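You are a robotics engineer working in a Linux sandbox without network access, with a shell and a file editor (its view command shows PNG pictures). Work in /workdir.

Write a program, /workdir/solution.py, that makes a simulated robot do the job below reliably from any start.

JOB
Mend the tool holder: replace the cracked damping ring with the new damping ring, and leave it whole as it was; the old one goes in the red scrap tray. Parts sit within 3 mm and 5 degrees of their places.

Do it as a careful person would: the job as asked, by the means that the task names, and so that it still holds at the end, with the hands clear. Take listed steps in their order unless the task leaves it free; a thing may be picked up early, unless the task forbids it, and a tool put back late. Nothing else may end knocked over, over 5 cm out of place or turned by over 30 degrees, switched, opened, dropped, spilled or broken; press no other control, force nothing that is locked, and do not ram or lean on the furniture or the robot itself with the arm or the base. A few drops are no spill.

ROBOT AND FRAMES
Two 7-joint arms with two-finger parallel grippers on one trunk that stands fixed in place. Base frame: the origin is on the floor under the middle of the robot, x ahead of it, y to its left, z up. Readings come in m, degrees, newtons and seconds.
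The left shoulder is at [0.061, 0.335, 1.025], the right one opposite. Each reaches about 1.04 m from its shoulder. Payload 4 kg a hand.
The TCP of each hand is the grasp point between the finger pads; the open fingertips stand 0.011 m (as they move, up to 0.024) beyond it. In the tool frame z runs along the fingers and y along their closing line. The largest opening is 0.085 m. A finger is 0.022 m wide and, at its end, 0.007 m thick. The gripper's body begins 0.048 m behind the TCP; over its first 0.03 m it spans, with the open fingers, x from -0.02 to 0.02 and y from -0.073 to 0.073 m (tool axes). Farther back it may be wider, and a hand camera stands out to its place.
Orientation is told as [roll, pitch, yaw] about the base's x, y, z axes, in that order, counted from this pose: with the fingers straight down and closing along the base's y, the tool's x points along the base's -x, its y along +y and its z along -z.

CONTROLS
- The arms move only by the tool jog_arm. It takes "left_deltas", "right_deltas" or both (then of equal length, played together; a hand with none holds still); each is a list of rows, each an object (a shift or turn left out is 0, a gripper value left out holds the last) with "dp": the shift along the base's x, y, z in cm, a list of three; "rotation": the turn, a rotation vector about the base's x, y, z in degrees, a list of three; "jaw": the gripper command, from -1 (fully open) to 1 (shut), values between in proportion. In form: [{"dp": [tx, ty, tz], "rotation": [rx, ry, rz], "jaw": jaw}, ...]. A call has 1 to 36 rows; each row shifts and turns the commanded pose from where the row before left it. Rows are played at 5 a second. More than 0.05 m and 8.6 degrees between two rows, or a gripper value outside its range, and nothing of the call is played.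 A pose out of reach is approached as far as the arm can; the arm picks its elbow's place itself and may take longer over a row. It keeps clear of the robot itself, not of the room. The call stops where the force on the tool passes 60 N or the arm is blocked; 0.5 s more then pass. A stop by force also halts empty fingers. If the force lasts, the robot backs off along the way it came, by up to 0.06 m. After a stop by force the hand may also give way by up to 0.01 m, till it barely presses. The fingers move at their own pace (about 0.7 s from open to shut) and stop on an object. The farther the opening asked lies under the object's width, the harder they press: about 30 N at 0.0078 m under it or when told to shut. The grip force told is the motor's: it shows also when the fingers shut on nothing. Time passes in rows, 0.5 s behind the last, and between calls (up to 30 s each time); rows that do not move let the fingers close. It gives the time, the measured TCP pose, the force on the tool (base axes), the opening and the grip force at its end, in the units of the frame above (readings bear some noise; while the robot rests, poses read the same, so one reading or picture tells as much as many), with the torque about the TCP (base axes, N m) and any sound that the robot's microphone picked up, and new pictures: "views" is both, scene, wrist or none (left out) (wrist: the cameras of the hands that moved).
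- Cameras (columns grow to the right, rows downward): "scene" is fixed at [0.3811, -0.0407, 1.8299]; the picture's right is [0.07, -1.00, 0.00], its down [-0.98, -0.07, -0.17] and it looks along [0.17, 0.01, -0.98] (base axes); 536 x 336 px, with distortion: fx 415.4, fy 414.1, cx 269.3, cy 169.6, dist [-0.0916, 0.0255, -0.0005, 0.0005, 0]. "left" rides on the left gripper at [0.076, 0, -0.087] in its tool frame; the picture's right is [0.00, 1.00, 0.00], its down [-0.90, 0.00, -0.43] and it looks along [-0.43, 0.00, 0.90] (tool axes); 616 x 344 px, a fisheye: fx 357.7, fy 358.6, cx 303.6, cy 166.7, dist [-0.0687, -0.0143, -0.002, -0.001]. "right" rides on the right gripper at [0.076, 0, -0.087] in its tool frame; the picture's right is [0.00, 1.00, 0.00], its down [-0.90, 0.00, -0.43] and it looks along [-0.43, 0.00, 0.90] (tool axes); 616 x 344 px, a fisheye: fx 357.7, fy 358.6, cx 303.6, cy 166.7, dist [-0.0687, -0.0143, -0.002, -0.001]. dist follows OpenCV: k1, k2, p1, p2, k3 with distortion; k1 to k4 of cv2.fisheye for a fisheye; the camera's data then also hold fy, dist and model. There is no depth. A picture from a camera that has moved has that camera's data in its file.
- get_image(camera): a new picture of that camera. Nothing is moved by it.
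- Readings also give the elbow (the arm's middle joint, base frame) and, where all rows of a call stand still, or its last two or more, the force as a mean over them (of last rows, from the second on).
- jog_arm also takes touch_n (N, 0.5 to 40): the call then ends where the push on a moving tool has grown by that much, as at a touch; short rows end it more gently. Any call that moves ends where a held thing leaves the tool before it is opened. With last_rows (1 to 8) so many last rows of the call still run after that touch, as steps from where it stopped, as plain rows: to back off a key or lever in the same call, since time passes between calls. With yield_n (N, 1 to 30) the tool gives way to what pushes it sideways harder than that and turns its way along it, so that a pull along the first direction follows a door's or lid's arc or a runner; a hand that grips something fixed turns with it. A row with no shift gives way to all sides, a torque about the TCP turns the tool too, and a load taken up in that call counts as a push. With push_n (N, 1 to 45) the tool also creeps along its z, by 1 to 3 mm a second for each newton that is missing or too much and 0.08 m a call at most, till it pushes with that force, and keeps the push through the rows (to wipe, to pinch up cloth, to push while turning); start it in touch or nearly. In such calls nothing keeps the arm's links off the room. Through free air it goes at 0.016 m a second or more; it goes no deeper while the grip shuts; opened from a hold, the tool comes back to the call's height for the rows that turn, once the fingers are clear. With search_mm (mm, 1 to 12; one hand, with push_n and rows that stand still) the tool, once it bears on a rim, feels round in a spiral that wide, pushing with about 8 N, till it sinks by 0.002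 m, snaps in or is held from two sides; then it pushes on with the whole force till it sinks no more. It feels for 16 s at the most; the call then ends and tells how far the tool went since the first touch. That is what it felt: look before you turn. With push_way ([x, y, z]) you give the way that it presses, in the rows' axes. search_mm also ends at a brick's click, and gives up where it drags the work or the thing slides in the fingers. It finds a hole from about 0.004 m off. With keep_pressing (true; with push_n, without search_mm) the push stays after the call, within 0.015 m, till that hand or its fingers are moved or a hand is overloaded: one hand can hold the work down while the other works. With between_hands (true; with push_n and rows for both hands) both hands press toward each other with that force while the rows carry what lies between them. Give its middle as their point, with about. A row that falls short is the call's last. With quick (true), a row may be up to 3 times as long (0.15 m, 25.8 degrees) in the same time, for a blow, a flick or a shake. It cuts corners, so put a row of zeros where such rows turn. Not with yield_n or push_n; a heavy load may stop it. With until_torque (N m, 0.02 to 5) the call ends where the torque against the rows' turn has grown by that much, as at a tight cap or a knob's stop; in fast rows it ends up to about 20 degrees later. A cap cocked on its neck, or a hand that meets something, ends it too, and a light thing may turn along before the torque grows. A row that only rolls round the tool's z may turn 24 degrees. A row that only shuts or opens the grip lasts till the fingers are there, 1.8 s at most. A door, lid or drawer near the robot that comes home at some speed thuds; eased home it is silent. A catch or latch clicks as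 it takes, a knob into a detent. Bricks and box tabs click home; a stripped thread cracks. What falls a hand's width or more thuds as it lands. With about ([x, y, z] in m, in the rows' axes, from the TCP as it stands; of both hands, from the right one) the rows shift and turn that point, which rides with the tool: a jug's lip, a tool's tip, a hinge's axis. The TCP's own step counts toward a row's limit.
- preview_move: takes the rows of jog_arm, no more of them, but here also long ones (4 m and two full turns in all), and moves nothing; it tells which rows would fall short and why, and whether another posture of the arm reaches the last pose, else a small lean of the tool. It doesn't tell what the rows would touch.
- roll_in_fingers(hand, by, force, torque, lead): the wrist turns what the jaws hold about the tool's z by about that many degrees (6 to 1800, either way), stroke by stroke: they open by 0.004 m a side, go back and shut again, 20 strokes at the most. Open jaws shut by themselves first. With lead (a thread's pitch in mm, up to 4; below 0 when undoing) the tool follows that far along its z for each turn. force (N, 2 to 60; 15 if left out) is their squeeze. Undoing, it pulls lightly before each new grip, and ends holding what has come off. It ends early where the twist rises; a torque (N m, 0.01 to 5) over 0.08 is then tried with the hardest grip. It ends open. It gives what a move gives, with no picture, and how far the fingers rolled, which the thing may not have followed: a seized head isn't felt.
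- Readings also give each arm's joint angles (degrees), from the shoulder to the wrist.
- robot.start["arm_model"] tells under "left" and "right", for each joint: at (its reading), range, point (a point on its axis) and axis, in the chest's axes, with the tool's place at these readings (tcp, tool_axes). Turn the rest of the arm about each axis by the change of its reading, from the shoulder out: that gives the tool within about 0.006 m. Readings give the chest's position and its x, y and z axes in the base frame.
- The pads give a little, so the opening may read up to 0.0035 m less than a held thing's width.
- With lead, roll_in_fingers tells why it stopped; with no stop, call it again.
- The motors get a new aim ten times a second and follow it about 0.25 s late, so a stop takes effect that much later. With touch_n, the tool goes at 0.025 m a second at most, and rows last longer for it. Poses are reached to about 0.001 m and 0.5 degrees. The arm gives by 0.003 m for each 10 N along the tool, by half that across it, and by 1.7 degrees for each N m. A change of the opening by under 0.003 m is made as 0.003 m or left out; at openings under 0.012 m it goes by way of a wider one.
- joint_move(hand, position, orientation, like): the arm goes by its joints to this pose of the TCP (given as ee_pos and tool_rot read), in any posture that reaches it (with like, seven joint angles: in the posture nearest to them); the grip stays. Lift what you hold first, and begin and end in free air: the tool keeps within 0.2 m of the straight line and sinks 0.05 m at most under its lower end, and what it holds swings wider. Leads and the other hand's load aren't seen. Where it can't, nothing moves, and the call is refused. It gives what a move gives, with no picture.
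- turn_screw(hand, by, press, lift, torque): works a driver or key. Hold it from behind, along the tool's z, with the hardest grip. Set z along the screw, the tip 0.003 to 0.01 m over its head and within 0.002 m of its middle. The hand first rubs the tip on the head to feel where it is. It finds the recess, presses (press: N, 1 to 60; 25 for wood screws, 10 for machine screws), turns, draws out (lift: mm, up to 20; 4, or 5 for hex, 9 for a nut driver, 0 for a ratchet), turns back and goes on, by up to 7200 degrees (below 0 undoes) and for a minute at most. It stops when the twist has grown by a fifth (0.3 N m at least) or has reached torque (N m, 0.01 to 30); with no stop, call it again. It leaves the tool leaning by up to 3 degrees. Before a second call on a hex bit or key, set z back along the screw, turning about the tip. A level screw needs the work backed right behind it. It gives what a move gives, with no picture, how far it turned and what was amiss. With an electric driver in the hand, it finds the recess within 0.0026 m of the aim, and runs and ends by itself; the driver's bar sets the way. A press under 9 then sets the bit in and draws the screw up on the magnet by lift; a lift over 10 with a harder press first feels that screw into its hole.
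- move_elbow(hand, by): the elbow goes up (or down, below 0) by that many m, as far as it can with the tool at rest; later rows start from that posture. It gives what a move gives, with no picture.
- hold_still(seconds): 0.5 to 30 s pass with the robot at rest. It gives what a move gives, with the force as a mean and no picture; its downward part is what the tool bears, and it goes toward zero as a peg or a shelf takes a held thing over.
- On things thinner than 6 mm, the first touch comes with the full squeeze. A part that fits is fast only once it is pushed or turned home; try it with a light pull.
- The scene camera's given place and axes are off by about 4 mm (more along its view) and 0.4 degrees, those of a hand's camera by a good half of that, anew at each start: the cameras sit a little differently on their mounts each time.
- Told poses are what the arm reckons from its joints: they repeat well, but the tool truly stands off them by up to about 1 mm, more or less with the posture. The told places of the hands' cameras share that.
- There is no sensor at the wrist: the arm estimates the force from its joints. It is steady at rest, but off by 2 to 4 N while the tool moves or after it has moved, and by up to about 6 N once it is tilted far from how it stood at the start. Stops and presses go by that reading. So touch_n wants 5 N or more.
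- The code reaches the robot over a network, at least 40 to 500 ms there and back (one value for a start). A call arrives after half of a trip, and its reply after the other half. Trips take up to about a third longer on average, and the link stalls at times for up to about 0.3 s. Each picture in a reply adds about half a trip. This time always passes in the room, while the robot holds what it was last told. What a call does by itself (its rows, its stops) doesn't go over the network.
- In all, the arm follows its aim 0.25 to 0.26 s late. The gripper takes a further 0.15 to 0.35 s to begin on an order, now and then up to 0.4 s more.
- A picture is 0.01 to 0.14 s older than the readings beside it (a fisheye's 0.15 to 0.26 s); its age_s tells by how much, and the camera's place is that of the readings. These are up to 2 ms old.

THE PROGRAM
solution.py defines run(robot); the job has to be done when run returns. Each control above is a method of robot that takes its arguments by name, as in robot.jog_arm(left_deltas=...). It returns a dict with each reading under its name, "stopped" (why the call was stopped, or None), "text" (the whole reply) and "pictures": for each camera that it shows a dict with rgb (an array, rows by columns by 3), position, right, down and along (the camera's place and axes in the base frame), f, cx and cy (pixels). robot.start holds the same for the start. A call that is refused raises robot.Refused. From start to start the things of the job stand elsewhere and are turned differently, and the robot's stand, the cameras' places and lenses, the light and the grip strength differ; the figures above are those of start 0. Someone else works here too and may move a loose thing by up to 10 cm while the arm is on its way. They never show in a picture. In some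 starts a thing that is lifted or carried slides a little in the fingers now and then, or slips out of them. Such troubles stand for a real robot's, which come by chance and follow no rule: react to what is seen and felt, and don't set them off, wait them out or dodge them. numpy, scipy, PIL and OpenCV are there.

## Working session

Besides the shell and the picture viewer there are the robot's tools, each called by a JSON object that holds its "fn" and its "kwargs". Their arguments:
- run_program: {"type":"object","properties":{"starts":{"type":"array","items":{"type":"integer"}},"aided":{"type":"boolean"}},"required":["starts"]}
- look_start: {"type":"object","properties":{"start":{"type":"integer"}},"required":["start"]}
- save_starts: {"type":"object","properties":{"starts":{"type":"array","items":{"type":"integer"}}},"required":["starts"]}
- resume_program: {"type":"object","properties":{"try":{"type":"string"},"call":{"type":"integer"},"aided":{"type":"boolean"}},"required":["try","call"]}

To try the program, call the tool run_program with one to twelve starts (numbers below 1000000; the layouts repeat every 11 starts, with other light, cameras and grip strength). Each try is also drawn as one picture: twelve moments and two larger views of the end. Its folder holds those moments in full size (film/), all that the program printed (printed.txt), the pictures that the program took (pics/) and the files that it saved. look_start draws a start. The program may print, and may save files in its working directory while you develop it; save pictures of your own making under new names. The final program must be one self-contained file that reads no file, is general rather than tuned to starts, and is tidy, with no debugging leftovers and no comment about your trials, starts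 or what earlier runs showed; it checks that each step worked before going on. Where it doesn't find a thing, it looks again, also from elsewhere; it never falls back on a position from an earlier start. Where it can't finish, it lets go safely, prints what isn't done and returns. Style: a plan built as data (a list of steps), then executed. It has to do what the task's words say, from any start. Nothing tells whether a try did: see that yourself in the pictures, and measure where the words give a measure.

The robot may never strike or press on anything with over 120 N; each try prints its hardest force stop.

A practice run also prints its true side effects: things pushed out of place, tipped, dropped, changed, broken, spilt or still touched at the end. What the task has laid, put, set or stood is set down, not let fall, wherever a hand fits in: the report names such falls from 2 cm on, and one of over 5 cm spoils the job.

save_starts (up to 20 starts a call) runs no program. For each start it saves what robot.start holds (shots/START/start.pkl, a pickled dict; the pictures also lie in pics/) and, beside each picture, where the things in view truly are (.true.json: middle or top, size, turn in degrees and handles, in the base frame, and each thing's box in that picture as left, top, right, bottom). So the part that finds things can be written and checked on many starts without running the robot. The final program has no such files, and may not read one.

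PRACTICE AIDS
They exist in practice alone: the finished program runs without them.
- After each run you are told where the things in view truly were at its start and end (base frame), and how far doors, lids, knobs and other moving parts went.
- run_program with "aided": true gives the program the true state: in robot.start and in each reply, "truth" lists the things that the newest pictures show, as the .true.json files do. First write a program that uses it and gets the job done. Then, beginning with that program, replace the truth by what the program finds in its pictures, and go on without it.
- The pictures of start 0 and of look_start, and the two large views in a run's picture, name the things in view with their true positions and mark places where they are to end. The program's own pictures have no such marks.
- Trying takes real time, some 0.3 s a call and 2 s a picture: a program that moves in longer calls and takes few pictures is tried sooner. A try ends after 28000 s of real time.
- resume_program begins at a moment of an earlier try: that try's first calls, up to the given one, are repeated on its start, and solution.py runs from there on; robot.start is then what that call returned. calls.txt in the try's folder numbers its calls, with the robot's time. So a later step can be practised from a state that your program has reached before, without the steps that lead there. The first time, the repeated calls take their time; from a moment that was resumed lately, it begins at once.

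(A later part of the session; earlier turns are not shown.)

```bash
cd /workdir && sed -n 820,1200p solution.py
```

```text
            way = [hand.drawn_in(hand.pose, by), hand.drawn_in(above, by)] * bool(by) + [above]
            if hand.can_follow(way + [goal]):
                break
        else:
            self.failed.append(goal)
            raise Mishap("a pose is out of reach")
        for pose in way:
            self.move_safely(pose)
        if goal.point[2] < above.point[2]:
            self.move_safely(goal, 0.02)

    def withdraw(self):
        """Goes up and a little toward the shoulder."""
        self.rise()
        point = at_height(self.hand.drawn_in(self.hand.pose, 0.08), self.bench + 0.22).point
        options = [(lean, Reach(point, self.hand.easy_yaw(point), lean)) for lean in range(0, 61, 10)]
        self.travel(self.choose(options, 0.085))

    def view(self, point, yaw, height=NOSE + 0.04):
        """A picture from straight above a point."""
        self.rise()
        if not self.held and self.hand.reading("gripper_width") < 0.06:
            self.hand.set_opening(0.075)
        heights = [self.clear_height()] * bool(self.held) or [self.bench + height, self.bench + height + 0.04]
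        self.travel(self.choose([(abs(turn) + 3 * lean + 1000 * z, Reach(np.array([*point[:2], z]), yaw + turn, lean))
                                 for turn, lean, z in product(range(-180, 180, 15), range(0, 51, 10), heights)], 0.075))
        return self.hand.look()

    def off_the_floor(self, goal, spot):
        """Raises a Reach till the fingertips stay over the mat or the tray's floor."""
        lean = np.radians(goal.lean)
        return at_height(goal, max(goal.point[2], self.floor(spot) + 0.023 * np.cos(lean) + 0.011 * abs(np.sin(lean))))

    def grasp(self, part, pose, yaw, lean, flat_lean):
        """The Reach that takes a part; `flat_lean` is the hand's lean while the part lies flat on the mat."""
        if abs(lean) < 5 and tilt(pose.axis) < 8:
            point = pose.centre + part.depth * UP
        else:
            aim = pose.centre + max(0.0095 - part.half, 0) * pose.axis      # keeps the tips off what it rests on
            point = aim + tool_axes(yaw, lean) @ [5 * MM * np.clip(flat_lean / 25, -1, 1), 0, -0.016]
        return self.off_the_floor(Reach(point, yaw, lean), pose.centre)

    def choose_grasp(self, part, pose, opening):
        """Yaw, lean and flat lean of a grasp from which the part can be stood up, or else be laid on its side."""
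        if self.threaded(pose) and tilt(pose.axis) < 8:
            return self.work_yaw, 0, 0
        yaws = [self.work_yaw + turn for turn in range(-180, 180, 15)]
        yaws += [bearing(pose.axis), bearing(pose.axis) + 180]
        options, grasps = [], {}
        for yaw, lean in product(yaws, range(-50, 51, 5)):
            forward, sideways, _ = tool_axes(yaw, 0).T @ pose.axis * [-1, 1, 1]
            tipped = np.degrees(np.arctan2(forward, pose.axis[2]))
            if abs(sideways) > 0.45:
                continue
            if abs(tipped) > 125:
                flat_lean, next_lean = lean, wrap(lean - tipped + 90 * np.sign(lean or 1))
            else:
                flat_lean = next_lean = lean - tipped
            if part is OLD_RING and abs(tipped) < 30:
                next_lean = 0
            goal = self.grasp(part, pose, yaw, lean, flat_lean)
            cost = 0.3 * abs(wrap(yaw - self.work_yaw)) + 500 * abs(sideways) + 60 * (lean != 0)
            options.append((cost + (lean ** 2 + next_lean ** 2) / 12 + 150 * (abs(next_lean) > 62), goal))
            grasps[yaw, lean] = flat_lean
        goal = self.choose(options, opening, part, 0 if self.threaded(pose) else opening - max(part.grip, 0.028))
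        return goal.yaw, goal.lean, grasps[goal.yaw, goal.lean]

    def take(self, part):
        """Takes a part that has just been located, and lifts it clear."""
        hand, pose = self.hand, self.poses[part]
        self.fallen.discard(part)
        opening = 2 * part.radius + 0.018
        angles = self.choose_grasp(part, pose, opening)
        goal = self.grasp(part, pose, *angles)
        self.failed.append(goal)
        self.doubtful.add(part)
        hand.set_opening(opening)
        if not self.threaded(pose):
            self.travel(at_height(goal, goal.point[2] + 0.05))
            closer = self.recognise(part, hand.look(), trust=1.5)
            if closer is None or apart(closer.centre, pose.centre) > 0.008:
                raise Mishap(f"the {part.name} has moved")
            if abs(closer.axis[2]) > 0.999:
                pose = self.poses[part] = closer
                goal = self.grasp(part, pose, *angles)
        self.move_safely(at_height(goal, hand.point[2]), 0.01)
        if hand.move_vertically(goal.point[2], 0.005, touch_n=9) and hand.point[2] > goal.point[2] + 6 * MM:
            raise Mishap("the fingers met something")
        hand.set_opening(part.grip)
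        hand.play([{}] * 4)
        if not self.has_grip() or hand.reading("gripper_width") < LEAST_GRASP:
            hand.set_opening(opening)
            raise Mishap(f"the fingers missed the {part.name}")
        self.held, self.in_hand = part, Pose(hand.axes.T @ (pose.centre - hand.point), hand.axes.T @ pose.axis)
        self.misses = 0
        del self.poses[part]
        place = apart(GRID, pose.centre) < part.radius + 3 * MM
        if slant(pose.axis) > 8 and self.heights(part)[place].max() < self.bench + MM:      # it leant on a thing unseen
            self.clutter |= place
        self.rise(hand.point[2] + 0.012, 0.004)
        self.failed.pop()
        self.doubtful.discard(part)
        self.rise(pace=0.005 if self.threaded(pose) else 0.015)

    def examine_load(self):
        """Measures how the held part sits in the fingers, and returns the picture."""
        hand, part = self.hand, self.held
        picture = hand.look()
        self.check_stop("")
        if part is not OLD_RING:
            width = hand.reading("gripper_width") + PAD_GIVE
            narrowed = max(0, 1 - width / (2 * part.radius)) if part is not SLEEVE else 0
            squash = hand.axes @ np.diag([1 + 0.15 * narrowed, 1 - narrowed, 1]) @ hand.axes.T
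            matcher = Matcher(part, [picture], squash=squash)
            score, pose = max((matcher.refine(self.load(), *doubt) for doubt in ((1.5 * MM, 2), (5 * MM, 10))),
                              key=lambda match: match[0])
            if score > 0.8 * self.SURE[part]:
                self.in_hand = Pose(hand.axes.T @ (pose.centre - hand.point) * [1, 0, 1], hand.axes.T @ pose.axis)
        return picture

    def load(self):
        """The held part's pose."""
        return Pose(self.hand.point + self.hand.axes @ self.in_hand.centre, self.hand.axes @ self.in_hand.axis)

    def upright_lean(self):
        """The lean of the hand that stands the held part upright."""
        x, _, z = self.in_hand.axis
        lean = np.degrees(np.arctan2(x, -z))
        return lean if abs(lean) > 3 else 0

    def holding_at(self, centre, yaw, lean):
        return Reach(centre - tool_axes(yaw, lean) @ self.in_hand.centre, yaw, lean)

    def let_go(self):
        part, self.held = self.held, None
        self.poses[part] = self.load()
        self.hand.set_opening(2 * part.radius + 0.016)
        self.rise()

    def choose_placing(self, spots):
        """A Reach that rests the held part on one of (cost, spot): upright, or else on its side for a new grasp."""
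        part, lean, options = self.held, self.upright_lean(), []
        side = np.sign(lean) * (abs(lean) > 72)
        lean = np.clip(wrap(lean - 90 * side), -50, 50)
        for turn, (cost, spot) in product(range(-180, 180, 20), spots):
            yaw = self.work_yaw + turn
            axis = tool_axes(yaw, lean) @ self.in_hand.axis
            rest = Pose(np.array([*spot, self.floor(spot) + stand_height(part, axis)]), axis)
            goal = self.off_the_floor(self.holding_at(rest.centre, yaw, lean), spot)
            later = [self.grasp(part, rest, yaw, -45 * side, 45 * side)] if side else []
            options.append((cost + 0.6 * abs(turn) + 60 * (turn != 0), goal, *later))
        return self.choose(options, 2 * part.radius + 0.018, part)

    def free_spots(self):
        """(cost, spot) for roomy places on the mat, away from the bench's edge and near the holder."""
        free = self.seen & (self.heights(self.held) < self.bench + MM)
        free &= cv2.dilate(np.uint8(self.clutter), disc(0.015)) == 0
        room = cv2.distanceTransform(np.uint8(free), cv2.DIST_L2, 5)[::5, ::5] * CELL
        spots = GRID[::5, ::5]
        forward = -self.behind_holder(spots)
        cost = 1000 * apart(spots, self.spindle) + 4000 * np.maximum(0.065 - room, 0)
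        cost += 3000 * np.maximum(forward - 0.04, 0)
        usable = (forward < 0.08) & (room > self.held.radius + 0.005) & (apart(spots, self.hand.shoulder) < 0.65)
        return sorted(zip(cost[usable], spots[usable]), key=lambda pair: pair[0])[:250]

    def set_down(self, goal):
        self.travel(at_height(goal, goal.point[2] + 0.018))
        stop = self.hand.move_vertically(goal.point[2] - MM, 0.004, touch_n=6)
        if "left the tool" in stop:
            self.check_stop(stop)
            self.hand.move_vertically(goal.point[2] - MM, 0.004, touch_n=6)
        self.let_go()

    def put_on_mat(self):
        self.examine_load()
        for _ in range(3):
            goal = self.choose_placing(self.free_spots())
            self.travel(at_height(goal, self.clear_height()))
            picture = self.examine_load()
            if self.held is NEW_RING or NEW_RING in self.poses and self.threaded(self.poses[NEW_RING]):
                break
            self.note_new_ring(picture)
            if NEW_RING not in self.poses or apart(self.poses[NEW_RING].centre, goal.point) > 0.07:
                break
        spot = goal.point + tool_axes(goal.yaw, goal.lean) @ self.in_hand.centre
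        self.set_down(self.choose_placing([(0, spot[:2])]))

    def put_in_tray(self):
        self.locate_tray()
        self.set_down(self.choose_placing([(0, self.tray.centre)]))

    def put_on_spindle(self):
        """Threads the held part onto the spindle; one held askew is first stood on the mat."""
        hand, part = self.hand, self.held
        aside = AIMS[self.misses % len(AIMS)] * MM * tool_axes(self.work_yaw, 0)[:, 0]
        self.examine_load()
        for gap in (0.022, 0.008, 0.003):
            lean = self.upright_lean()
            entry = self.holding_at(self.on_spindle(NOSE + gap + part.half) + aside, self.work_yaw, lean)
            if abs(lean) > 15 or not hand.reaches(entry):
                return self.put_on_mat()
            if gap > 0.02:
                self.travel(entry)
            else:
                self.move_safely(entry, 0.005)
            if gap > 0.005:
                self.examine_load()
        home = self.holding_at(self.on_spindle(part.seat + (2.5 if part is CAP else 0.5) * MM), self.work_yaw, lean)
        stop = hand.move_vertically(home.point[2], 0.003, touch_n=12 if part is NEW_RING else 7)
        if stop and hand.point[2] > entry.point[2] - 7 * MM and hand.grips_something:
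            hand.push_down(8, search_mm=5)
            if hand.point[2] > entry.point[2] - 6 * MM:
                self.misses += 1
                self.check_stop("")
                raise Mishap(f"the {part.name} doesn't go onto the spindle")
        if hand.point[2] > home.point[2] + 1.5 * MM and hand.grips_something:
            hand.move_vertically(home.point[2], 0.003, touch_n=12)
        self.let_go()

    def push_along_spindle(self, part):
        """Pushes down a part that hangs on the spindle, with a finger on each side of it."""
        hand, pose = self.hand, self.poses[part]
        yaw = bearing(pose.axis) + 90 if tilt(pose.axis) > 5 else self.work_yaw
        yaw = self.work_yaw + (yaw - self.work_yaw + 90) % 180 - 90
        top = max(pose.centre[2] + stand_height(part, pose.axis), self.bench + NOSE)
        hand.set_opening(0.036)
        self.travel(Reach(np.array([*self.spindle, max(self.clear_height(), top + FINGER_TIP + 0.005)]), yaw, 0))
        hand.move_vertically(self.bench + part.seat + part.half + FINGER_TIP + MM, 0.004, touch_n=18)
        self.rise(top + FINGER_TIP + 0.01)

    def draw_from_rim(self, ring):
        """Draws a ring to the tray's middle with the shut fingertips in its bore, to get room for a grasp."""
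        hand, centre = self.hand, self.poses[ring].centre
        self.rise()
        hand.set_opening(0)
        goal = self.choose([(abs(turn), Reach(centre + (FINGER_TIP - 3 * MM) * UP, self.work_yaw + turn, 0))
                            for turn in range(-180, 180, 15)], 0, ring)
        self.doubtful.add(ring)
        self.travel(at_height(goal, goal.point[2] + 0.018))
        hand.move_vertically(goal.point[2], 0.003, touch_n=6)
        self.move_safely(goal._replace(point=np.array([*self.tray.centre, hand.point[2]])), 0.008)

    def shift(self, part, pose):
        """Shifts a part that can't well be taken as it lies, and tells whether it did."""
        flat = tilt(pose.axis) < 8
        if self.threaded(pose) and not self.seated(part, pose) and (part.tint or part is SLEEVE and flat):
            self.push_along_spindle(part)
        elif part is OLD_RING and flat and -0.045 < beyond_rim(self.tray, pose.centre) < -0.02:
            self.draw_from_rim(part)
        else:
            return False
        return True

    def press_cap(self, force, lowest):
        """Presses the cap with the fingertips, from a touch or from `lowest`; returns the TCP's height under 20 N."""
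        hand = self.hand
        self.travel(Reach(self.on_spindle(CAP.seat + CAP.half + FINGER_TIP + 0.014), self.work_yaw, 0))
        hand.set_opening(0.02)
        hand.move_vertically(lowest, 0.002, touch_n=6)
        hand.push_down(force)
        hand.push_down(20)
        height = hand.point[2]
        hand.move_vertically(height + 0.015, 0.01)
        return height

    def repeat(self, part, is_done, deliver):
        """Looks at a part and carries it on, till it is where it belongs."""
        shifts = 0
        for _ in range(TRIES):
            try:
                if not self.held:
                    pose = self.locate(part)
                    if is_done(pose):
                        return
                    shifts += 1
                    if shifts <= SHIFTS and self.shift(part, pose):
                        continue
                    shifts = 0
                    self.take(part)
                deliver()
            except Mishap as mishap:
                print(f"  {mishap}; trying again")
        raise Unfinished(f"the {part.name} isn't in its place after {TRIES} tries")

    # -- the steps of the plan

    def survey(self):
        for hand in self.hands:
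            hand.stand_aside()
        self.first_scene = self.scene()
        picture = next((picture for picture in self.overviews() if self.read_bench(picture)), None)
        if picture is None:
            raise Unfinished("the holder or the tray is nowhere to be seen")
        self.map_clutter(picture)
        self.hand = min(self.hands, key=lambda hand: apart(hand.shoulder, self.spindle))
        self.work_yaw = self.hand.easy_yaw(self.on_spindle(0))

    def measure_spindle(self):
        """Finds the spindle's axis, and the error of the camera's mount from views with the hand turned."""
        hand = self.hand
        guesses = np.array(list(product(*[np.arange(-0.032, 0.033, 0.004)] * 2, np.arange(-0.04, 0.041, 0.01))))
        for twist in (0, 60, -60):
            matcher = Matcher(CAP, [self.view(self.spindle, self.work_yaw + twist, 0.2)])
            score, pose = matcher.search(self.on_spindle(CAP.seat) + guesses, np.tile(UP, (len(guesses), 1)))[0]
            if score > self.SURE[CAP] and tilt(pose.axis) < 10:
                break
        else:
            raise Unfinished("the dust cap isn't on the holder")
        self.spindle, self.bench = pose.centre[:2], pose.centre[2] - CAP.seat
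        views = []
        for twist in (90, -90, 0, 60, -60, 120, -120):
            picture = self.view(self.spindle, self.work_yaw + twist)
            matcher = Matcher(CAP, [picture])
            matches = [matcher.refine(Pose(self.on_spindle(CAP.seat), UP), spread, 0) for spread in (4 * MM, 8 * MM)]
            score, pose = max(matches, key=lambda match: match[0])
            self.map_clutter(picture)
            if score > self.SURE[CAP]:
                views.append((hand.axes, pose.centre))
            if len(views) == 3:
                break
        else:
            raise Unfinished("the dust cap can't be measured")
        equations = np.vstack([np.c_[np.eye(3, 2), -axes] for axes, _ in views])
        seen = np.concatenate([centre for _, centre in views])
        self.spindle = np.linalg.lstsq(equations, seen, rcond=None)[0][:2]
        self.pressed_height = self.press_cap(20, self.bench + CAP.seat + 0.015)
        self.bench = self.pressed_height - FINGER_TIP - CAP.half - CAP.seat
        solution = np.linalg.lstsq(equations, seen - np.tile(UP * (self.bench + CAP.seat), 3), rcond=None)[0]
        self.spindle, hand.camera_error = solution[:2], solution[2:]
        self.poses.update({part: Pose(self.on_spindle(part.seat), UP) for part in (OLD_RING, SLEEVE, CAP)})

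    def park(self, part):
        self.repeat(part, lambda pose: tilt(pose.axis) < 8 and apart(pose.centre, self.spindle) > 0.08
                    and beyond_rim(self.tray, pose.centre) > 0, self.put_on_mat)

    def scrap(self, part):
        def lies_in_tray(pose):
            if self.threaded(pose):
                return False
            self.locate_tray()
            return beyond_rim(self.tray, pose.centre) < -0.02 and tilt(pose.axis) < 12 and part not in self.fallen
        self.repeat(part, lies_in_tray, self.put_in_tray)

    def fit(self, part):
        self.repeat(part, lambda pose: self.seated(part, pose), self.put_on_spindle)

    def press_home(self, part):
        """Presses till the cap has snapped in, or stands as low as it did before it was taken off."""
        for force in (20, 28, 35):
            gap = self.press_cap(force, self.pressed_height + 4 * MM) - self.pressed_height
            self.fit(part)
            if gap < (2.5 if "snap" in self.hand.last_sound else 0.6) * MM:
                return
        raise Unfinished(f"the {part.name} doesn't snap home")

    def clear_away(self):
        """Sets down what is held and takes the hand away from the work."""
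        for _ in range(6):
            try:
                if self.held:
                    self.put_on_mat()
                if self.work_yaw is not None:
                    self.withdraw()
                return
            except (Mishap, self.robot.Refused) as trouble:
                print(f"  {trouble}")


def run(robot):
    job = Job(robot)
    for number, (words, step, *arguments) in enumerate(PLAN):
        try:
            getattr(job, step)(*arguments)
        except (Unfinished, Mishap, robot.Refused) as trouble:
            print(f"Stopped: {trouble}. Not done: " + "; ".join(words for words, *_ in PLAN[number:]) + ".")
            break
    else:
        print("The holder is mended and the cracked ring is in the scrap tray.")
    job.clear_away()
```

View /workdir/runs/057_start7004/film.png

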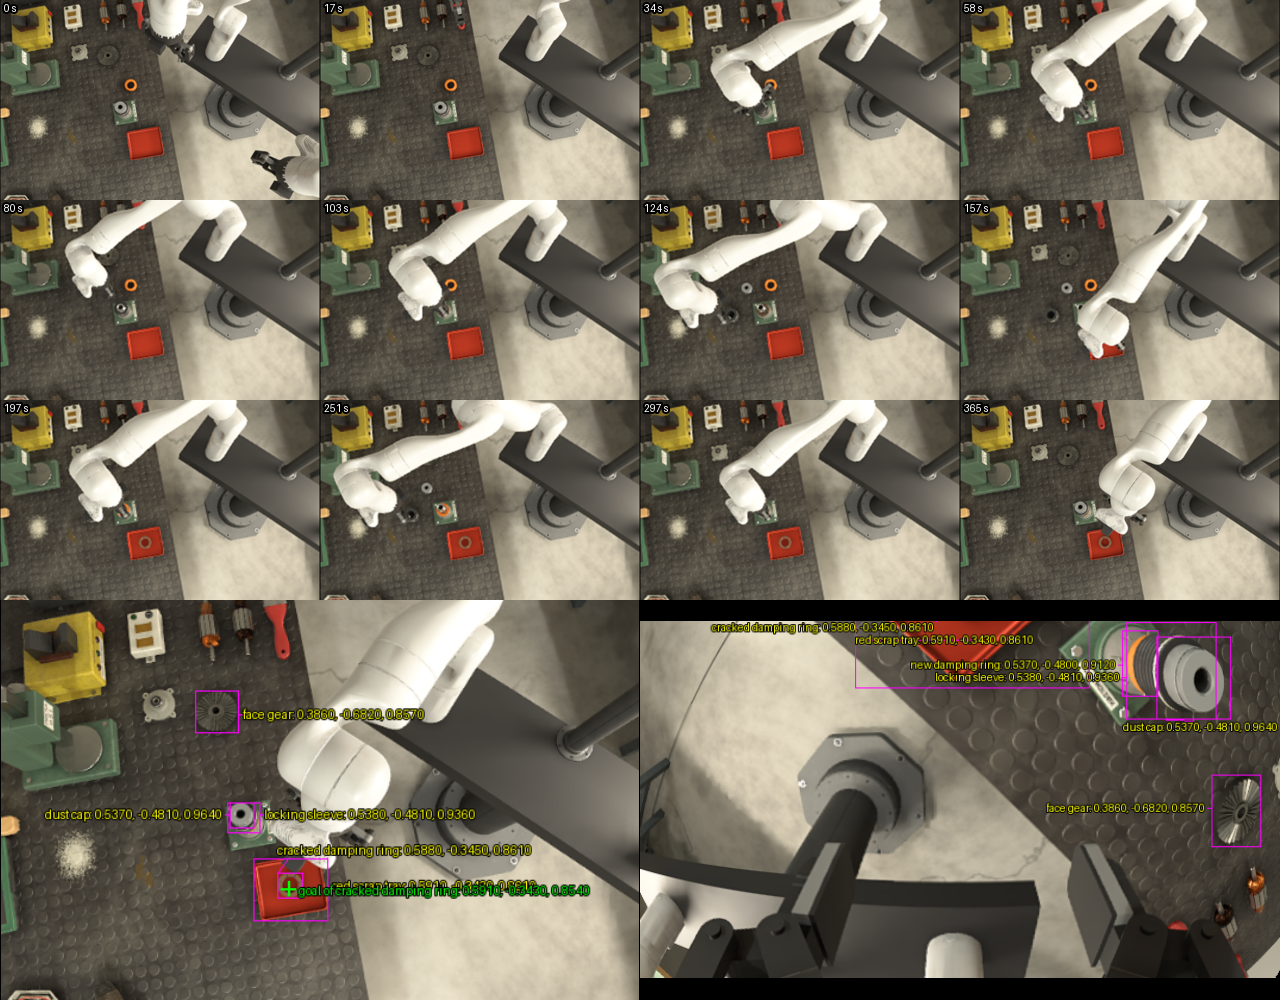

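{"fn": "run_program", "kwargs": {"starts": [81001,81102,81203,81304,81405,81506,81607,81708,81809,81910,82011,82112]}}

```text
start 81001: the program ran to its end; ended at 295 s after 203 calls; force stops 0; side effects: none; picture: runs/058_start81001/film.png
truly, at the start (base frame, m): new damping ring middle [0.434, -0.528, 0.857], turned -119.0 degrees; locking sleeve middle [0.537, -0.481, 0.936], turned -135.0 degrees; dust cap middle [0.537, -0.481, 0.964], turned -135.0 degrees; cracked damping ring middle [0.537, -0.481, 0.912], turned -135.0 degrees; scrap tray top [0.591, -0.343, 0.854], turned -135.0 degrees; red scrap tray middle [0.591, -0.343, 0.861], turned -135.0 degrees; face gear middle [0.386, -0.682, 0.857], turned -135.0 degrees; ball bearing started in its seat middle [0.442, -0.795, 0.872], slid to 0.0 (shut 0.0, open 0.006); motor end shield middle [0.442, -0.795, 0.86], turned -135.0 degrees
truly, at the end (base frame, m): new damping ring middle [0.537, -0.481, 0.912], turned -118.0 degrees; locking sleeve middle [0.537, -0.48, 0.936], turned -135.0 degrees; dust cap middle [0.537, -0.481, 0.964], turned -135.0 degrees; cracked damping ring middle [0.59, -0.343, 0.861], turned -138.0 degrees; scrap tray top [0.591, -0.343, 0.854], turned -135.0 degrees; red scrap tray middle [0.591, -0.343, 0.861], turned -135.0 degrees; face gear middle [0.386, -0.682, 0.857], turned -135.0 degrees
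truly, parts that move: ball bearing started in its seat slides from 0 (shut) to 6 (open) mm: 0 at the start, 0 to 0 on the way, 0 at the end; press ram slides from 0 (shut) to 32 (open) mm: 0 at the start, 0 to 0 on the way, 0 at the end; fuse test key slides from 0 (shut) to 2 (open) mm: -0 at the start, -0 to -0 on the way, -0 at the end; armature tester switch turns from -9 (shut) to 9 (open) degrees: -9 at the start, -9 to -9 on the way, -9 at the end; crank gear in the case turns from 0 (shut) to 360 (open) degrees: -0 at the start, -0 to -0 on the way, -0 at the end
The holder is mended and the cracked ring is in the scrap tray.

start 81102: the program ran to its end; ended at 434 s after 236 calls; force stops 0; side effects: none; picture: runs/058_start81102/film.png
truly, at the start (base frame, m): new damping ring middle [0.485, -0.112, 0.857], turned -103.0 degrees; locking sleeve middle [0.62, 0.04, 0.936], turned -90.0 degrees; dust cap middle [0.62, 0.04, 0.964], turned -90.0 degrees; scrap tray top [0.56, 0.175, 0.854], turned -90.0 degrees; red scrap tray middle [0.56, 0.175, 0.861], turned -90.0 degrees
truly, at the end (base frame, m): new damping ring middle [0.62, 0.04, 0.912], turned -114.0 degrees; locking sleeve middle [0.62, 0.04, 0.936], turned -84.0 degrees; dust cap middle [0.62, 0.04, 0.964], turned -127.0 degrees; cracked damping ring middle [0.559, 0.177, 0.86], turned -86.0 degrees; scrap tray top [0.56, 0.175, 0.854], turned -90.0 degrees; red scrap tray middle [0.56, 0.175, 0.861], turned -90.0 degrees; grease brush middle [0.495, -0.42, 0.858], turned -90.0 degrees
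truly, parts that move: ball bearing started in its seat slides from 0 (shut) to 6 (open) mm: 0 at the start, 0 to 0 on the way, 0 at the end; press ram slides from 0 (shut) to 32 (open) mm: 0 at the start, 0 to 0 on the way, 0 at the end; crank gear in the case turns from 0 (shut) to 360 (open) degrees: -0 at the start, -0 to -0 on the way, -0 at the end
  the fingers missed the locking sleeve; trying again
The holder is mended and the cracked ring is in the scrap tray.

start 81203: the program ran to its end; ended at 359 s after 226 calls; force stops 0; side effects: none; picture: runs/058_start81203/film.png
truly, at the start (base frame, m): new damping ring middle [0.607, 0.001, 0.857], turned -71.0 degrees; locking sleeve middle [0.52, -0.01, 0.936], turned -90.0 degrees; dust cap middle [0.52, -0.01, 0.964], turned -90.0 degrees; cracked damping ring middle [0.52, -0.01, 0.912], turned -90.0 degrees; scrap tray top [0.46, 0.125, 0.854], turned -90.0 degrees; red scrap tray middle [0.46, 0.125, 0.861], turned -90.0 degrees; face gear middle [0.555, -0.26, 0.857], turned -90.0 degrees
truly, at the end (base frame, m): new damping ring middle [0.52, -0.01, 0.912], turned -61.0 degrees; locking sleeve middle [0.52, -0.01, 0.936], turned -90.0 degrees; dust cap middle [0.52, -0.01, 0.964], turned -89.0 degrees; cracked damping ring middle [0.46, 0.125, 0.861], turned -89.0 degrees; scrap tray top [0.46, 0.125, 0.854], turned -90.0 degrees; red scrap tray middle [0.46, 0.125, 0.861], turned -90.0 degrees; face gear middle [0.555, -0.26, 0.857], turned -90.0 degrees
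truly, parts that move: ball bearing started in its seat slides from 0 (shut) to 6 (open) mm: 0 at the start, 0 to 0 on the way, 0 at the end; press ram slides from 0 (shut) to 32 (open) mm: 0 at the start, 0 to 0 on the way, 0 at the end; fuse test key slides from 0 (shut) to 2 (open) mm: -0 at the start, -0 to -0 on the way, -0 at the end; press lever turns from 0 (shut) to 140 (open) degrees: -0 at the start, -0 to -0 on the way, -0 at the end; armature tester switch turns from -9 (shut) to 9 (open) degrees: -9 at the start, -9 to -9 on the way, -9 at the end
The holder is mended and the cracked ring is in the scrap tray.

start 81304: the program ran to its end; ended at 601 s after 212 calls; force stops 0; side effects: holder cap on the floor; picture: runs/058_start81304/film.png
truly, at the start (base frame, m): new damping ring middle [0.562, 0.015, 0.857], turned 50.0 degrees; locking sleeve middle [0.62, 0.14, 0.936], turned -90.0 degrees; dust cap middle [0.62, 0.14, 0.964], turned -90.0 degrees; cracked damping ring middle [0.62, 0.14, 0.912], turned -90.0 degrees; scrap tray top [0.56, 0.275, 0.854], turned -90.0 degrees; face gear middle [0.655, -0.11, 0.857], turned -90.0 degrees; scorched armature middle [0.57, -0.3, 0.871], turned -90.0 degrees; grease brush middle [0.495, -0.32, 0.858], turned -90.0 degrees; red scrap tray middle [0.56, 0.275, 0.861], turned -90.0 degrees; new armature middle [0.645, -0.3, 0.871], turned -90.0 degrees; ball bearing started in its seat middle [0.775, -0.15, 0.872], slid to 0.0 (shut 0.0, open 0.006); motor end shield middle [0.775, -0.15, 0.86], turned -90.0 degrees
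truly, at the end (base frame, m): new damping ring middle [0.562, 0.015, 0.857], turned 50.0 degrees; locking sleeve middle [0.62, 0.14, 0.936], turned -90.0 degrees; dust cap middle [-0.265, 0.844, 0.02], turned 50.0 degrees; cracked damping ring middle [0.62, 0.14, 0.912], turned -90.0 degrees; scrap tray top [0.56, 0.275, 0.854], turned -90.0 degrees; face gear middle [0.655, -0.11, 0.857], turned -90.0 degrees; ball bearing started in its seat middle [0.775, -0.15, 0.872], slid to 0.0 (shut 0.0, open 0.006); motor end shield middle [0.775, -0.15, 0.86], turned -90.0 degrees; scorched armature middle [0.57, -0.3, 0.871], turned -90.0 degrees; new armature middle [0.645, -0.3, 0.871], turned -90.0 degrees; grease brush middle [0.495, -0.32, 0.858], turned -90.0 degrees; press ram middle [0.94, -0.07, 1.042], slid to 0.0 (shut 0.0, open 0.032); fuse test key middle [0.771, -0.356, 0.88], slid to -0.0 (shut 0.0, open 0.002); red scrap tray middle [0.56, 0.275, 0.861], turned -90.0 degrees; armature tester switch middle [0.879, -0.344, 0.885], turned to -9.0 degrees (shut -9.0, open 9.0)
truly, parts that move: ball bearing started in its seat slides from 0 (shut) to 6 (open) mm: 0 at the start, 0 to 0 on the way, 0 at the end; press ram slides from 0 (shut) to 32 (open) mm: 0 at the start, 0 to 0 on the way, 0 at the end; crank gear in the case turns from 0 (shut) to 360 (open) degrees: -0 at the start, -0 to -0 on the way, -0 at the end; fuse test key slides from 0 (shut) to 2 (open) mm: -0 at the start, -0 to -0 on the way, -0 at the end; armature tester switch turns from -9 (shut) to 9 (open) degrees: -9 at the start, -9 to -9 on the way, -9 at the end
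  the dust cap slipped out; trying again
  the dust cap slipped out; trying again
Stopped: the dust cap is nowhere to be seen. Not done: take off the dust cap; take off the locking sleeve; put the cracked ring in the scrap tray; fit the new ring; fit the locking sleeve; fit the dust cap; press the dust cap home; see that the cracked ring is still in the tray.

start 81405: the program ran to its end; ended at 435 s after 249 calls; force stops 0; side effects: none; picture: runs/058_start81405/film.png
truly, at the start (base frame, m): new damping ring middle [0.555, -0.215, 0.857], turned -128.0 degrees; locking sleeve middle [0.62, -0.06, 0.936], turned -90.0 degrees; dust cap middle [0.62, -0.06, 0.964], turned -90.0 degrees; cracked damping ring middle [0.62, -0.06, 0.912], turned -90.0 degrees; scrap tray top [0.56, 0.075, 0.854], turned -90.0 degrees; red scrap tray middle [0.56, 0.075, 0.861], turned -90.0 degrees
truly, at the end (base frame, m): new damping ring middle [0.62, -0.06, 0.912], turned -78.0 degrees; locking sleeve middle [0.619, -0.06, 0.936], turned -92.0 degrees; dust cap middle [0.62, -0.06, 0.964], turned -80.0 degrees; cracked damping ring middle [0.558, 0.075, 0.861], turned -92.0 degrees; scrap tray top [0.56, 0.075, 0.854], turned -90.0 degrees; red scrap tray middle [0.56, 0.075, 0.861], turned -90.0 degrees; face gear middle [0.655, -0.31, 0.857], turned -90.0 degrees
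truly, parts that move: ball bearing started in its seat slides from 0 (shut) to 6 (open) mm: 0 at the start, 0 to 0 on the way, 0 at the end; press ram slides from 0 (shut) to 32 (open) mm: 0 at the start, 0 to 0 on the way, 0 at the end; press lever turns from 0 (shut) to 140 (open) degrees: -0 at the start, -0 to -0 on the way, -0 at the end; fuse test key slides from 0 (shut) to 2 (open) mm: -0 at the start, -0 to -0 on the way, -0 at the end; armature tester switch turns from -9 (shut) to 9 (open) degrees: -9 at the start, -9 to -9 on the way, -9 at the end
  the new ring has moved; trying again
  the dust cap slipped out; trying again
The holder is mended and the cracked ring is in the scrap tray.

start 81506: the program ran to its end; ended at 395 s after 226 calls; force stops 0; side effects: none; picture: runs/058_start81506/film.png
truly, at the start (base frame, m): new damping ring middle [0.589, -0.018, 0.857], turned 131.0 degrees; locking sleeve middle [0.62, 0.09, 0.936], turned -90.0 degrees; dust cap middle [0.62, 0.09, 0.964], turned -90.0 degrees; cracked damping ring middle [0.62, 0.09, 0.912], turned -90.0 degrees; scrap tray top [0.56, 0.225, 0.854], turned -90.0 degrees; red scrap tray middle [0.56, 0.225, 0.861], turned -90.0 degrees; grease brush middle [0.495, -0.37, 0.858], turned -90.0 degrees; scorched armature middle [0.57, -0.35, 0.871], turned -90.0 degrees; face gear middle [0.655, -0.16, 0.857], turned -90.0 degrees
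truly, at the end (base frame, m): new damping ring middle [0.62, 0.09, 0.912], turned 167.0 degrees; locking sleeve middle [0.62, 0.09, 0.936], turned -86.0 degrees; dust cap middle [0.62, 0.09, 0.964], turned -93.0 degrees; cracked damping ring middle [0.561, 0.225, 0.861], turned -88.0 degrees; scrap tray top [0.56, 0.225, 0.854], turned -90.0 degrees; red scrap tray middle [0.56, 0.225, 0.861], turned -90.0 degrees; grease brush middle [0.495, -0.37, 0.858], turned -90.0 degrees
truly, parts that move: ball bearing started in its seat slides from 0 (shut) to 6 (open) mm: 0 at the start, 0 to 0 on the way, 0 at the end; press ram slides from 0 (shut) to 32 (open) mm: 0 at the start, 0 to 0 on the way, 0 at the end; crank gear in the case turns from 0 (shut) to 360 (open) degrees: -0 at the start, -0 to -0 on the way, -0 at the end; hammer armature turns from 0 (shut) to 360 (open) degrees: -0 at the start, -0 to -0 on the way, -0 at the end
  the new ring slipped out; trying again
The holder is mended and the cracked ring is in the scrap tray.

start 81607: the program ran to its end; ended at 361 s after 221 calls; force stops 0; side effects: none; picture: runs/058_start81607/film.png
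truly, at the start (base frame, m): new damping ring middle [0.611, -0.006, 0.857], turned -88.0 degrees; locking sleeve middle [0.62, 0.09, 0.936], turned -90.0 degrees; dust cap middle [0.62, 0.09, 0.964], turned -90.0 degrees; cracked damping ring middle [0.62, 0.09, 0.912], turned -90.0 degrees; scrap tray top [0.56, 0.225, 0.854], turned -90.0 degrees; face gear middle [0.655, -0.16, 0.857], turned -90.0 degrees; scorched armature middle [0.57, -0.35, 0.871], turned -90.0 degrees; grease brush middle [0.495, -0.37, 0.858], turned -90.0 degrees; new armature middle [0.645, -0.35, 0.871], turned -90.0 degrees; ball bearing started in its seat middle [0.775, -0.2, 0.872], slid to 0.0 (shut 0.0, open 0.006); motor end shield middle [0.775, -0.2, 0.86], turned -90.0 degrees; red scrap tray middle [0.56, 0.225, 0.861], turned -90.0 degrees
truly, at the end (base frame, m): new damping ring middle [0.62, 0.09, 0.912], turned -39.0 degrees; locking sleeve middle [0.619, 0.09, 0.936], turned -90.0 degrees; dust cap middle [0.62, 0.09, 0.964], turned -91.0 degrees; cracked damping ring middle [0.561, 0.226, 0.861], turned -89.0 degrees; scrap tray top [0.56, 0.225, 0.854], turned -90.0 degrees; red scrap tray middle [0.56, 0.225, 0.861], turned -90.0 degrees; grease brush middle [0.495, -0.37, 0.858], turned -90.0 degrees
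truly, parts that move: ball bearing started in its seat slides from 0 (shut) to 6 (open) mm: 0 at the start, 0 to 0 on the way, 0 at the end; press ram slides from 0 (shut) to 32 (open) mm: 0 at the start, 0 to 0 on the way, 0 at the end; crank gear in the case turns from 0 (shut) to 360 (open) degrees: -0 at the start, -0 to -0 on the way, -0 at the end; hammer armature turns from 0 (shut) to 360 (open) degrees: -0 at the start, -0 to -0 on the way, -0 at the end; fuse test key slides from 0 (shut) to 2 (open) mm: -0 at the start, -0 to -0 on the way, -0 at the end
The holder is mended and the cracked ring is in the scrap tray.

start 81708: the program ran to its end; ended at 330 s after 204 calls; force stops 0; side effects: none; picture: runs/058_start81708/film.png
truly, at the start (base frame, m): new damping ring middle [0.699, -0.165, 0.857], turned 135.0 degrees; locking sleeve middle [0.62, -0.06, 0.936], turned -90.0 degrees; dust cap middle [0.62, -0.06, 0.964], turned -90.0 degrees; cracked damping ring middle [0.62, -0.06, 0.912], turned -90.0 degrees; scrap tray top [0.56, 0.075, 0.854], turned -90.0 degrees; red scrap tray middle [0.56, 0.075, 0.861], turned -90.0 degrees; face gear middle [0.655, -0.31, 0.857], turned -90.0 degrees; scorched armature middle [0.57, -0.5, 0.871], turned -90.0 degrees; grease brush middle [0.495, -0.52, 0.858], turned -90.0 degrees
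truly, at the end (base frame, m): new damping ring middle [0.62, -0.06, 0.912], turned 131.0 degrees; locking sleeve middle [0.62, -0.061, 0.936], turned -91.0 degrees; dust cap middle [0.62, -0.06, 0.964], turned -87.0 degrees; cracked damping ring middle [0.561, 0.073, 0.861], turned -92.0 degrees; scrap tray top [0.56, 0.075, 0.854], turned -90.0 degrees; red scrap tray middle [0.56, 0.075, 0.861], turned -90.0 degrees; face gear middle [0.655, -0.31, 0.857], turned -90.0 degrees
truly, parts that move: ball bearing started in its seat slides from 0 (shut) to 6 (open) mm: 0 at the start, 0 to 0 on the way, 0 at the end; press ram slides from 0 (shut) to 32 (open) mm: 0 at the start, 0 to 0 on the way, 0 at the end; fuse test key slides from 0 (shut) to 2 (open) mm: -0 at the start, -0 to -0 on the way, -0 at the end; press lever turns from 0 (shut) to 140 (open) degrees: -0 at the start, -0 to -0 on the way, -0 at the end; armature tester switch turns from -9 (shut) to 9 (open) degrees: -9 at the start, -9 to -9 on the way, -9 at the end
The holder is mended and the cracked ring is in the scrap tray.

start 81809: the program ran to its end; ended at 326 s after 205 calls; force stops 0; side effects: none; picture: runs/058_start81809/film.png
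truly, at the start (base frame, m): new damping ring middle [0.545, -0.438, 0.857], turned -149.0 degrees; locking sleeve middle [0.431, -0.445, 0.936], turned -135.0 degrees; dust cap middle [0.431, -0.445, 0.964], turned -135.0 degrees; cracked damping ring middle [0.431, -0.445, 0.912], turned -135.0 degrees; scrap tray top [0.484, -0.307, 0.854], turned -135.0 degrees; face gear middle [0.279, -0.647, 0.857], turned -135.0 degrees; red scrap tray middle [0.484, -0.307, 0.861], turned -135.0 degrees; press ram middle [0.509, -0.82, 1.042], slid to 0.0 (shut 0.0, open 0.032); ball bearing started in its seat middle [0.336, -0.76, 0.872], slid to 0.0 (shut 0.0, open 0.006); motor end shield middle [0.336, -0.76, 0.86], turned -135.0 degrees; press lever middle [0.522, -0.903, 1.176], turned to -0.0 degrees (shut 0.0, open 140.0); new armature middle [0.138, -0.774, 0.871], turned -135.0 degrees; scorched armature middle [0.085, -0.721, 0.871], turned -135.0 degrees
truly, at the end (base frame, m): new damping ring middle [0.431, -0.445, 0.912], turned -149.0 degrees; locking sleeve middle [0.431, -0.445, 0.936], turned -136.0 degrees; dust cap middle [0.431, -0.445, 0.964], turned -134.0 degrees; cracked damping ring middle [0.486, -0.305, 0.861], turned -139.0 degrees; scrap tray top [0.484, -0.307, 0.854], turned -135.0 degrees; red scrap tray middle [0.484, -0.307, 0.861], turned -135.0 degrees; face gear middle [0.279, -0.647, 0.857], turned -135.0 degrees
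truly, parts that move: press ram slides from 0 (shut) to 32 (open) mm: 0 at the start, 0 to 0 on the way, 0 at the end; ball bearing started in its seat slides from 0 (shut) to 6 (open) mm: 0 at the start, 0 to 0 on the way, 0 at the end; press lever turns from 0 (shut) to 140 (open) degrees: -0 at the start, -0 to -0 on the way, -0 at the end; fuse test key slides from 0 (shut) to 2 (open) mm: -0 at the start, -0 to -0 on the way, -0 at the end; crank gear in the case turns from 0 (shut) to 360 (open) degrees: -0 at the start, -0 to -0 on the way, -0 at the end
The holder is mended and the cracked ring is in the scrap tray.

start 81910: the program ran to its end; ended at 306 s after 208 calls; force stops 0; side effects: none; picture: runs/058_start81910/film.png
truly, at the start (base frame, m): new damping ring middle [0.492, -0.173, 0.857], turned -20.0 degrees; locking sleeve middle [0.57, -0.06, 0.936], turned -90.0 degrees; dust cap middle [0.57, -0.06, 0.964], turned -90.0 degrees; cracked damping ring middle [0.57, -0.06, 0.912], turned -90.0 degrees; scrap tray top [0.51, 0.075, 0.854], turned -90.0 degrees; red scrap tray middle [0.51, 0.075, 0.861], turned -90.0 degrees
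truly, at the end (base frame, m): new damping ring middle [0.57, -0.06, 0.912], turned -30.0 degrees; locking sleeve middle [0.57, -0.061, 0.936], turned -95.0 degrees; dust cap middle [0.57, -0.06, 0.964], turned -80.0 degrees; cracked damping ring middle [0.51, 0.076, 0.861], turned -95.0 degrees; scrap tray top [0.51, 0.075, 0.854], turned -90.0 degrees; red scrap tray middle [0.51, 0.075, 0.861], turned -90.0 degrees; face gear middle [0.605, -0.31, 0.857], turned -90.0 degrees
truly, parts that move: ball bearing started in its seat slides from 0 (shut) to 6 (open) mm: 0 at the start, 0 to 0 on the way, 0 at the end; press ram slides from 0 (shut) to 32 (open) mm: 0 at the start, 0 to 0 on the way, 0 at the end; fuse test key slides from 0 (shut) to 2 (open) mm: -0 at the start, -0 to -0 on the way, -0 at the end; armature tester switch turns from -9 (shut) to 9 (open) degrees: -9 at the start, -9 to -9 on the way, -9 at the end
The holder is mended and the cracked ring is in the scrap tray.

start 82011: the program ran to its end; ended at 316 s after 207 calls; force stops 0; side effects: none; picture: runs/058_start82011/film.png
truly, at the start (base frame, m): new damping ring middle [0.658, 0.04, 0.857], turned 140.0 degrees; locking sleeve middle [0.67, 0.14, 0.936], turned -90.0 degrees; dust cap middle [0.67, 0.14, 0.964], turned -90.0 degrees; cracked damping ring middle [0.67, 0.14, 0.912], turned -90.0 degrees; scrap tray top [0.61, 0.275, 0.854], turned -90.0 degrees; red scrap tray middle [0.61, 0.275, 0.861], turned -90.0 degrees; face gear middle [0.705, -0.11, 0.857], turned -90.0 degrees; scorched armature middle [0.62, -0.3, 0.871], turned -90.0 degrees; grease brush middle [0.545, -0.32, 0.858], turned -90.0 degrees
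truly, at the end (base frame, m): new damping ring middle [0.67, 0.14, 0.912], turned -164.0 degrees; locking sleeve middle [0.67, 0.139, 0.936], turned -91.0 degrees; dust cap middle [0.67, 0.14, 0.964], turned -105.0 degrees; cracked damping ring middle [0.608, 0.275, 0.861], turned -96.0 degrees; scrap tray top [0.61, 0.275, 0.854], turned -90.0 degrees; red scrap tray middle [0.61, 0.275, 0.861], turned -90.0 degrees
truly, parts that move: ball bearing started in its seat slides from 0 (shut) to 6 (open) mm: 0 at the start, 0 to 0 on the way, 0 at the end; press ram slides from 0 (shut) to 32 (open) mm: 0 at the start, 0 to 0 on the way, 0 at the end; crank gear in the case turns from 0 (shut) to 360 (open) degrees: -0 at the start, -0 to -0 on the way, -0 at the end; hammer armature turns from 0 (shut) to 360 (open) degrees: -0 at the start, -0 to -0 on the way, -0 at the end; fuse test key slides from 0 (shut) to 2 (open) mm: -0 at the start, -0 to -0 on the way, -0 at the end
The holder is mended and the cracked ring is in the scrap tray.

start 82112: the program ran to its end; ended at 413 s after 250 calls; force stops 0; side effects: none; picture: runs/058_start82112/film.png
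truly, at the start (base frame, m): new damping ring middle [0.434, -0.528, 0.857], turned -119.0 degrees; locking sleeve middle [0.537, -0.481, 0.936], turned -135.0 degrees; dust cap middle [0.537, -0.481, 0.964], turned -135.0 degrees; cracked damping ring middle [0.537, -0.481, 0.912], turned -135.0 degrees; scrap tray top [0.591, -0.343, 0.854], turned -135.0 degrees; face gear middle [0.386, -0.682, 0.857], turned -135.0 degrees; red scrap tray middle [0.591, -0.343, 0.861], turned -135.0 degrees; ball bearing started in its seat middle [0.442, -0.795, 0.872], slid to 0.0 (shut 0.0, open 0.006); motor end shield middle [0.442, -0.795, 0.86], turned -135.0 degrees; scorched armature middle [0.191, -0.757, 0.871], turned -135.0 degrees; press ram middle [0.615, -0.855, 1.042], slid to 0.0 (shut 0.0, open 0.032); new armature middle [0.244, -0.81, 0.871], turned -135.0 degrees
truly, at the end (base frame, m): new damping ring middle [0.538, -0.481, 0.912], turned -82.0 degrees; locking sleeve middle [0.538, -0.481, 0.936], turned -138.0 degrees; dust cap middle [0.537, -0.481, 0.964], turned -135.0 degrees; cracked damping ring middle [0.591, -0.344, 0.861], turned -136.0 degrees; scrap tray top [0.591, -0.343, 0.854], turned -135.0 degrees; red scrap tray middle [0.591, -0.343, 0.861], turned -135.0 degrees; face gear middle [0.386, -0.682, 0.857], turned -135.0 degrees
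truly, parts that move: ball bearing started in its seat slides from 0 (shut) to 6 (open) mm: 0 at the start, 0 to 0 on the way, 0 at the end; press ram slides from 0 (shut) to 32 (open) mm: 0 at the start, 0 to 0 on the way, 0 at the end; fuse test key slides from 0 (shut) to 2 (open) mm: -0 at the start, -0 to -0 on the way, -0 at the end; armature tester switch turns from -9 (shut) to 9 (open) degrees: -9 at the start, -9 to -9 on the way, -9 at the end
  the locking sleeve slipped out; trying again
  the fingers missed the new ring; trying again
The holder is mended and the cracked ring is in the scrap tray.
```

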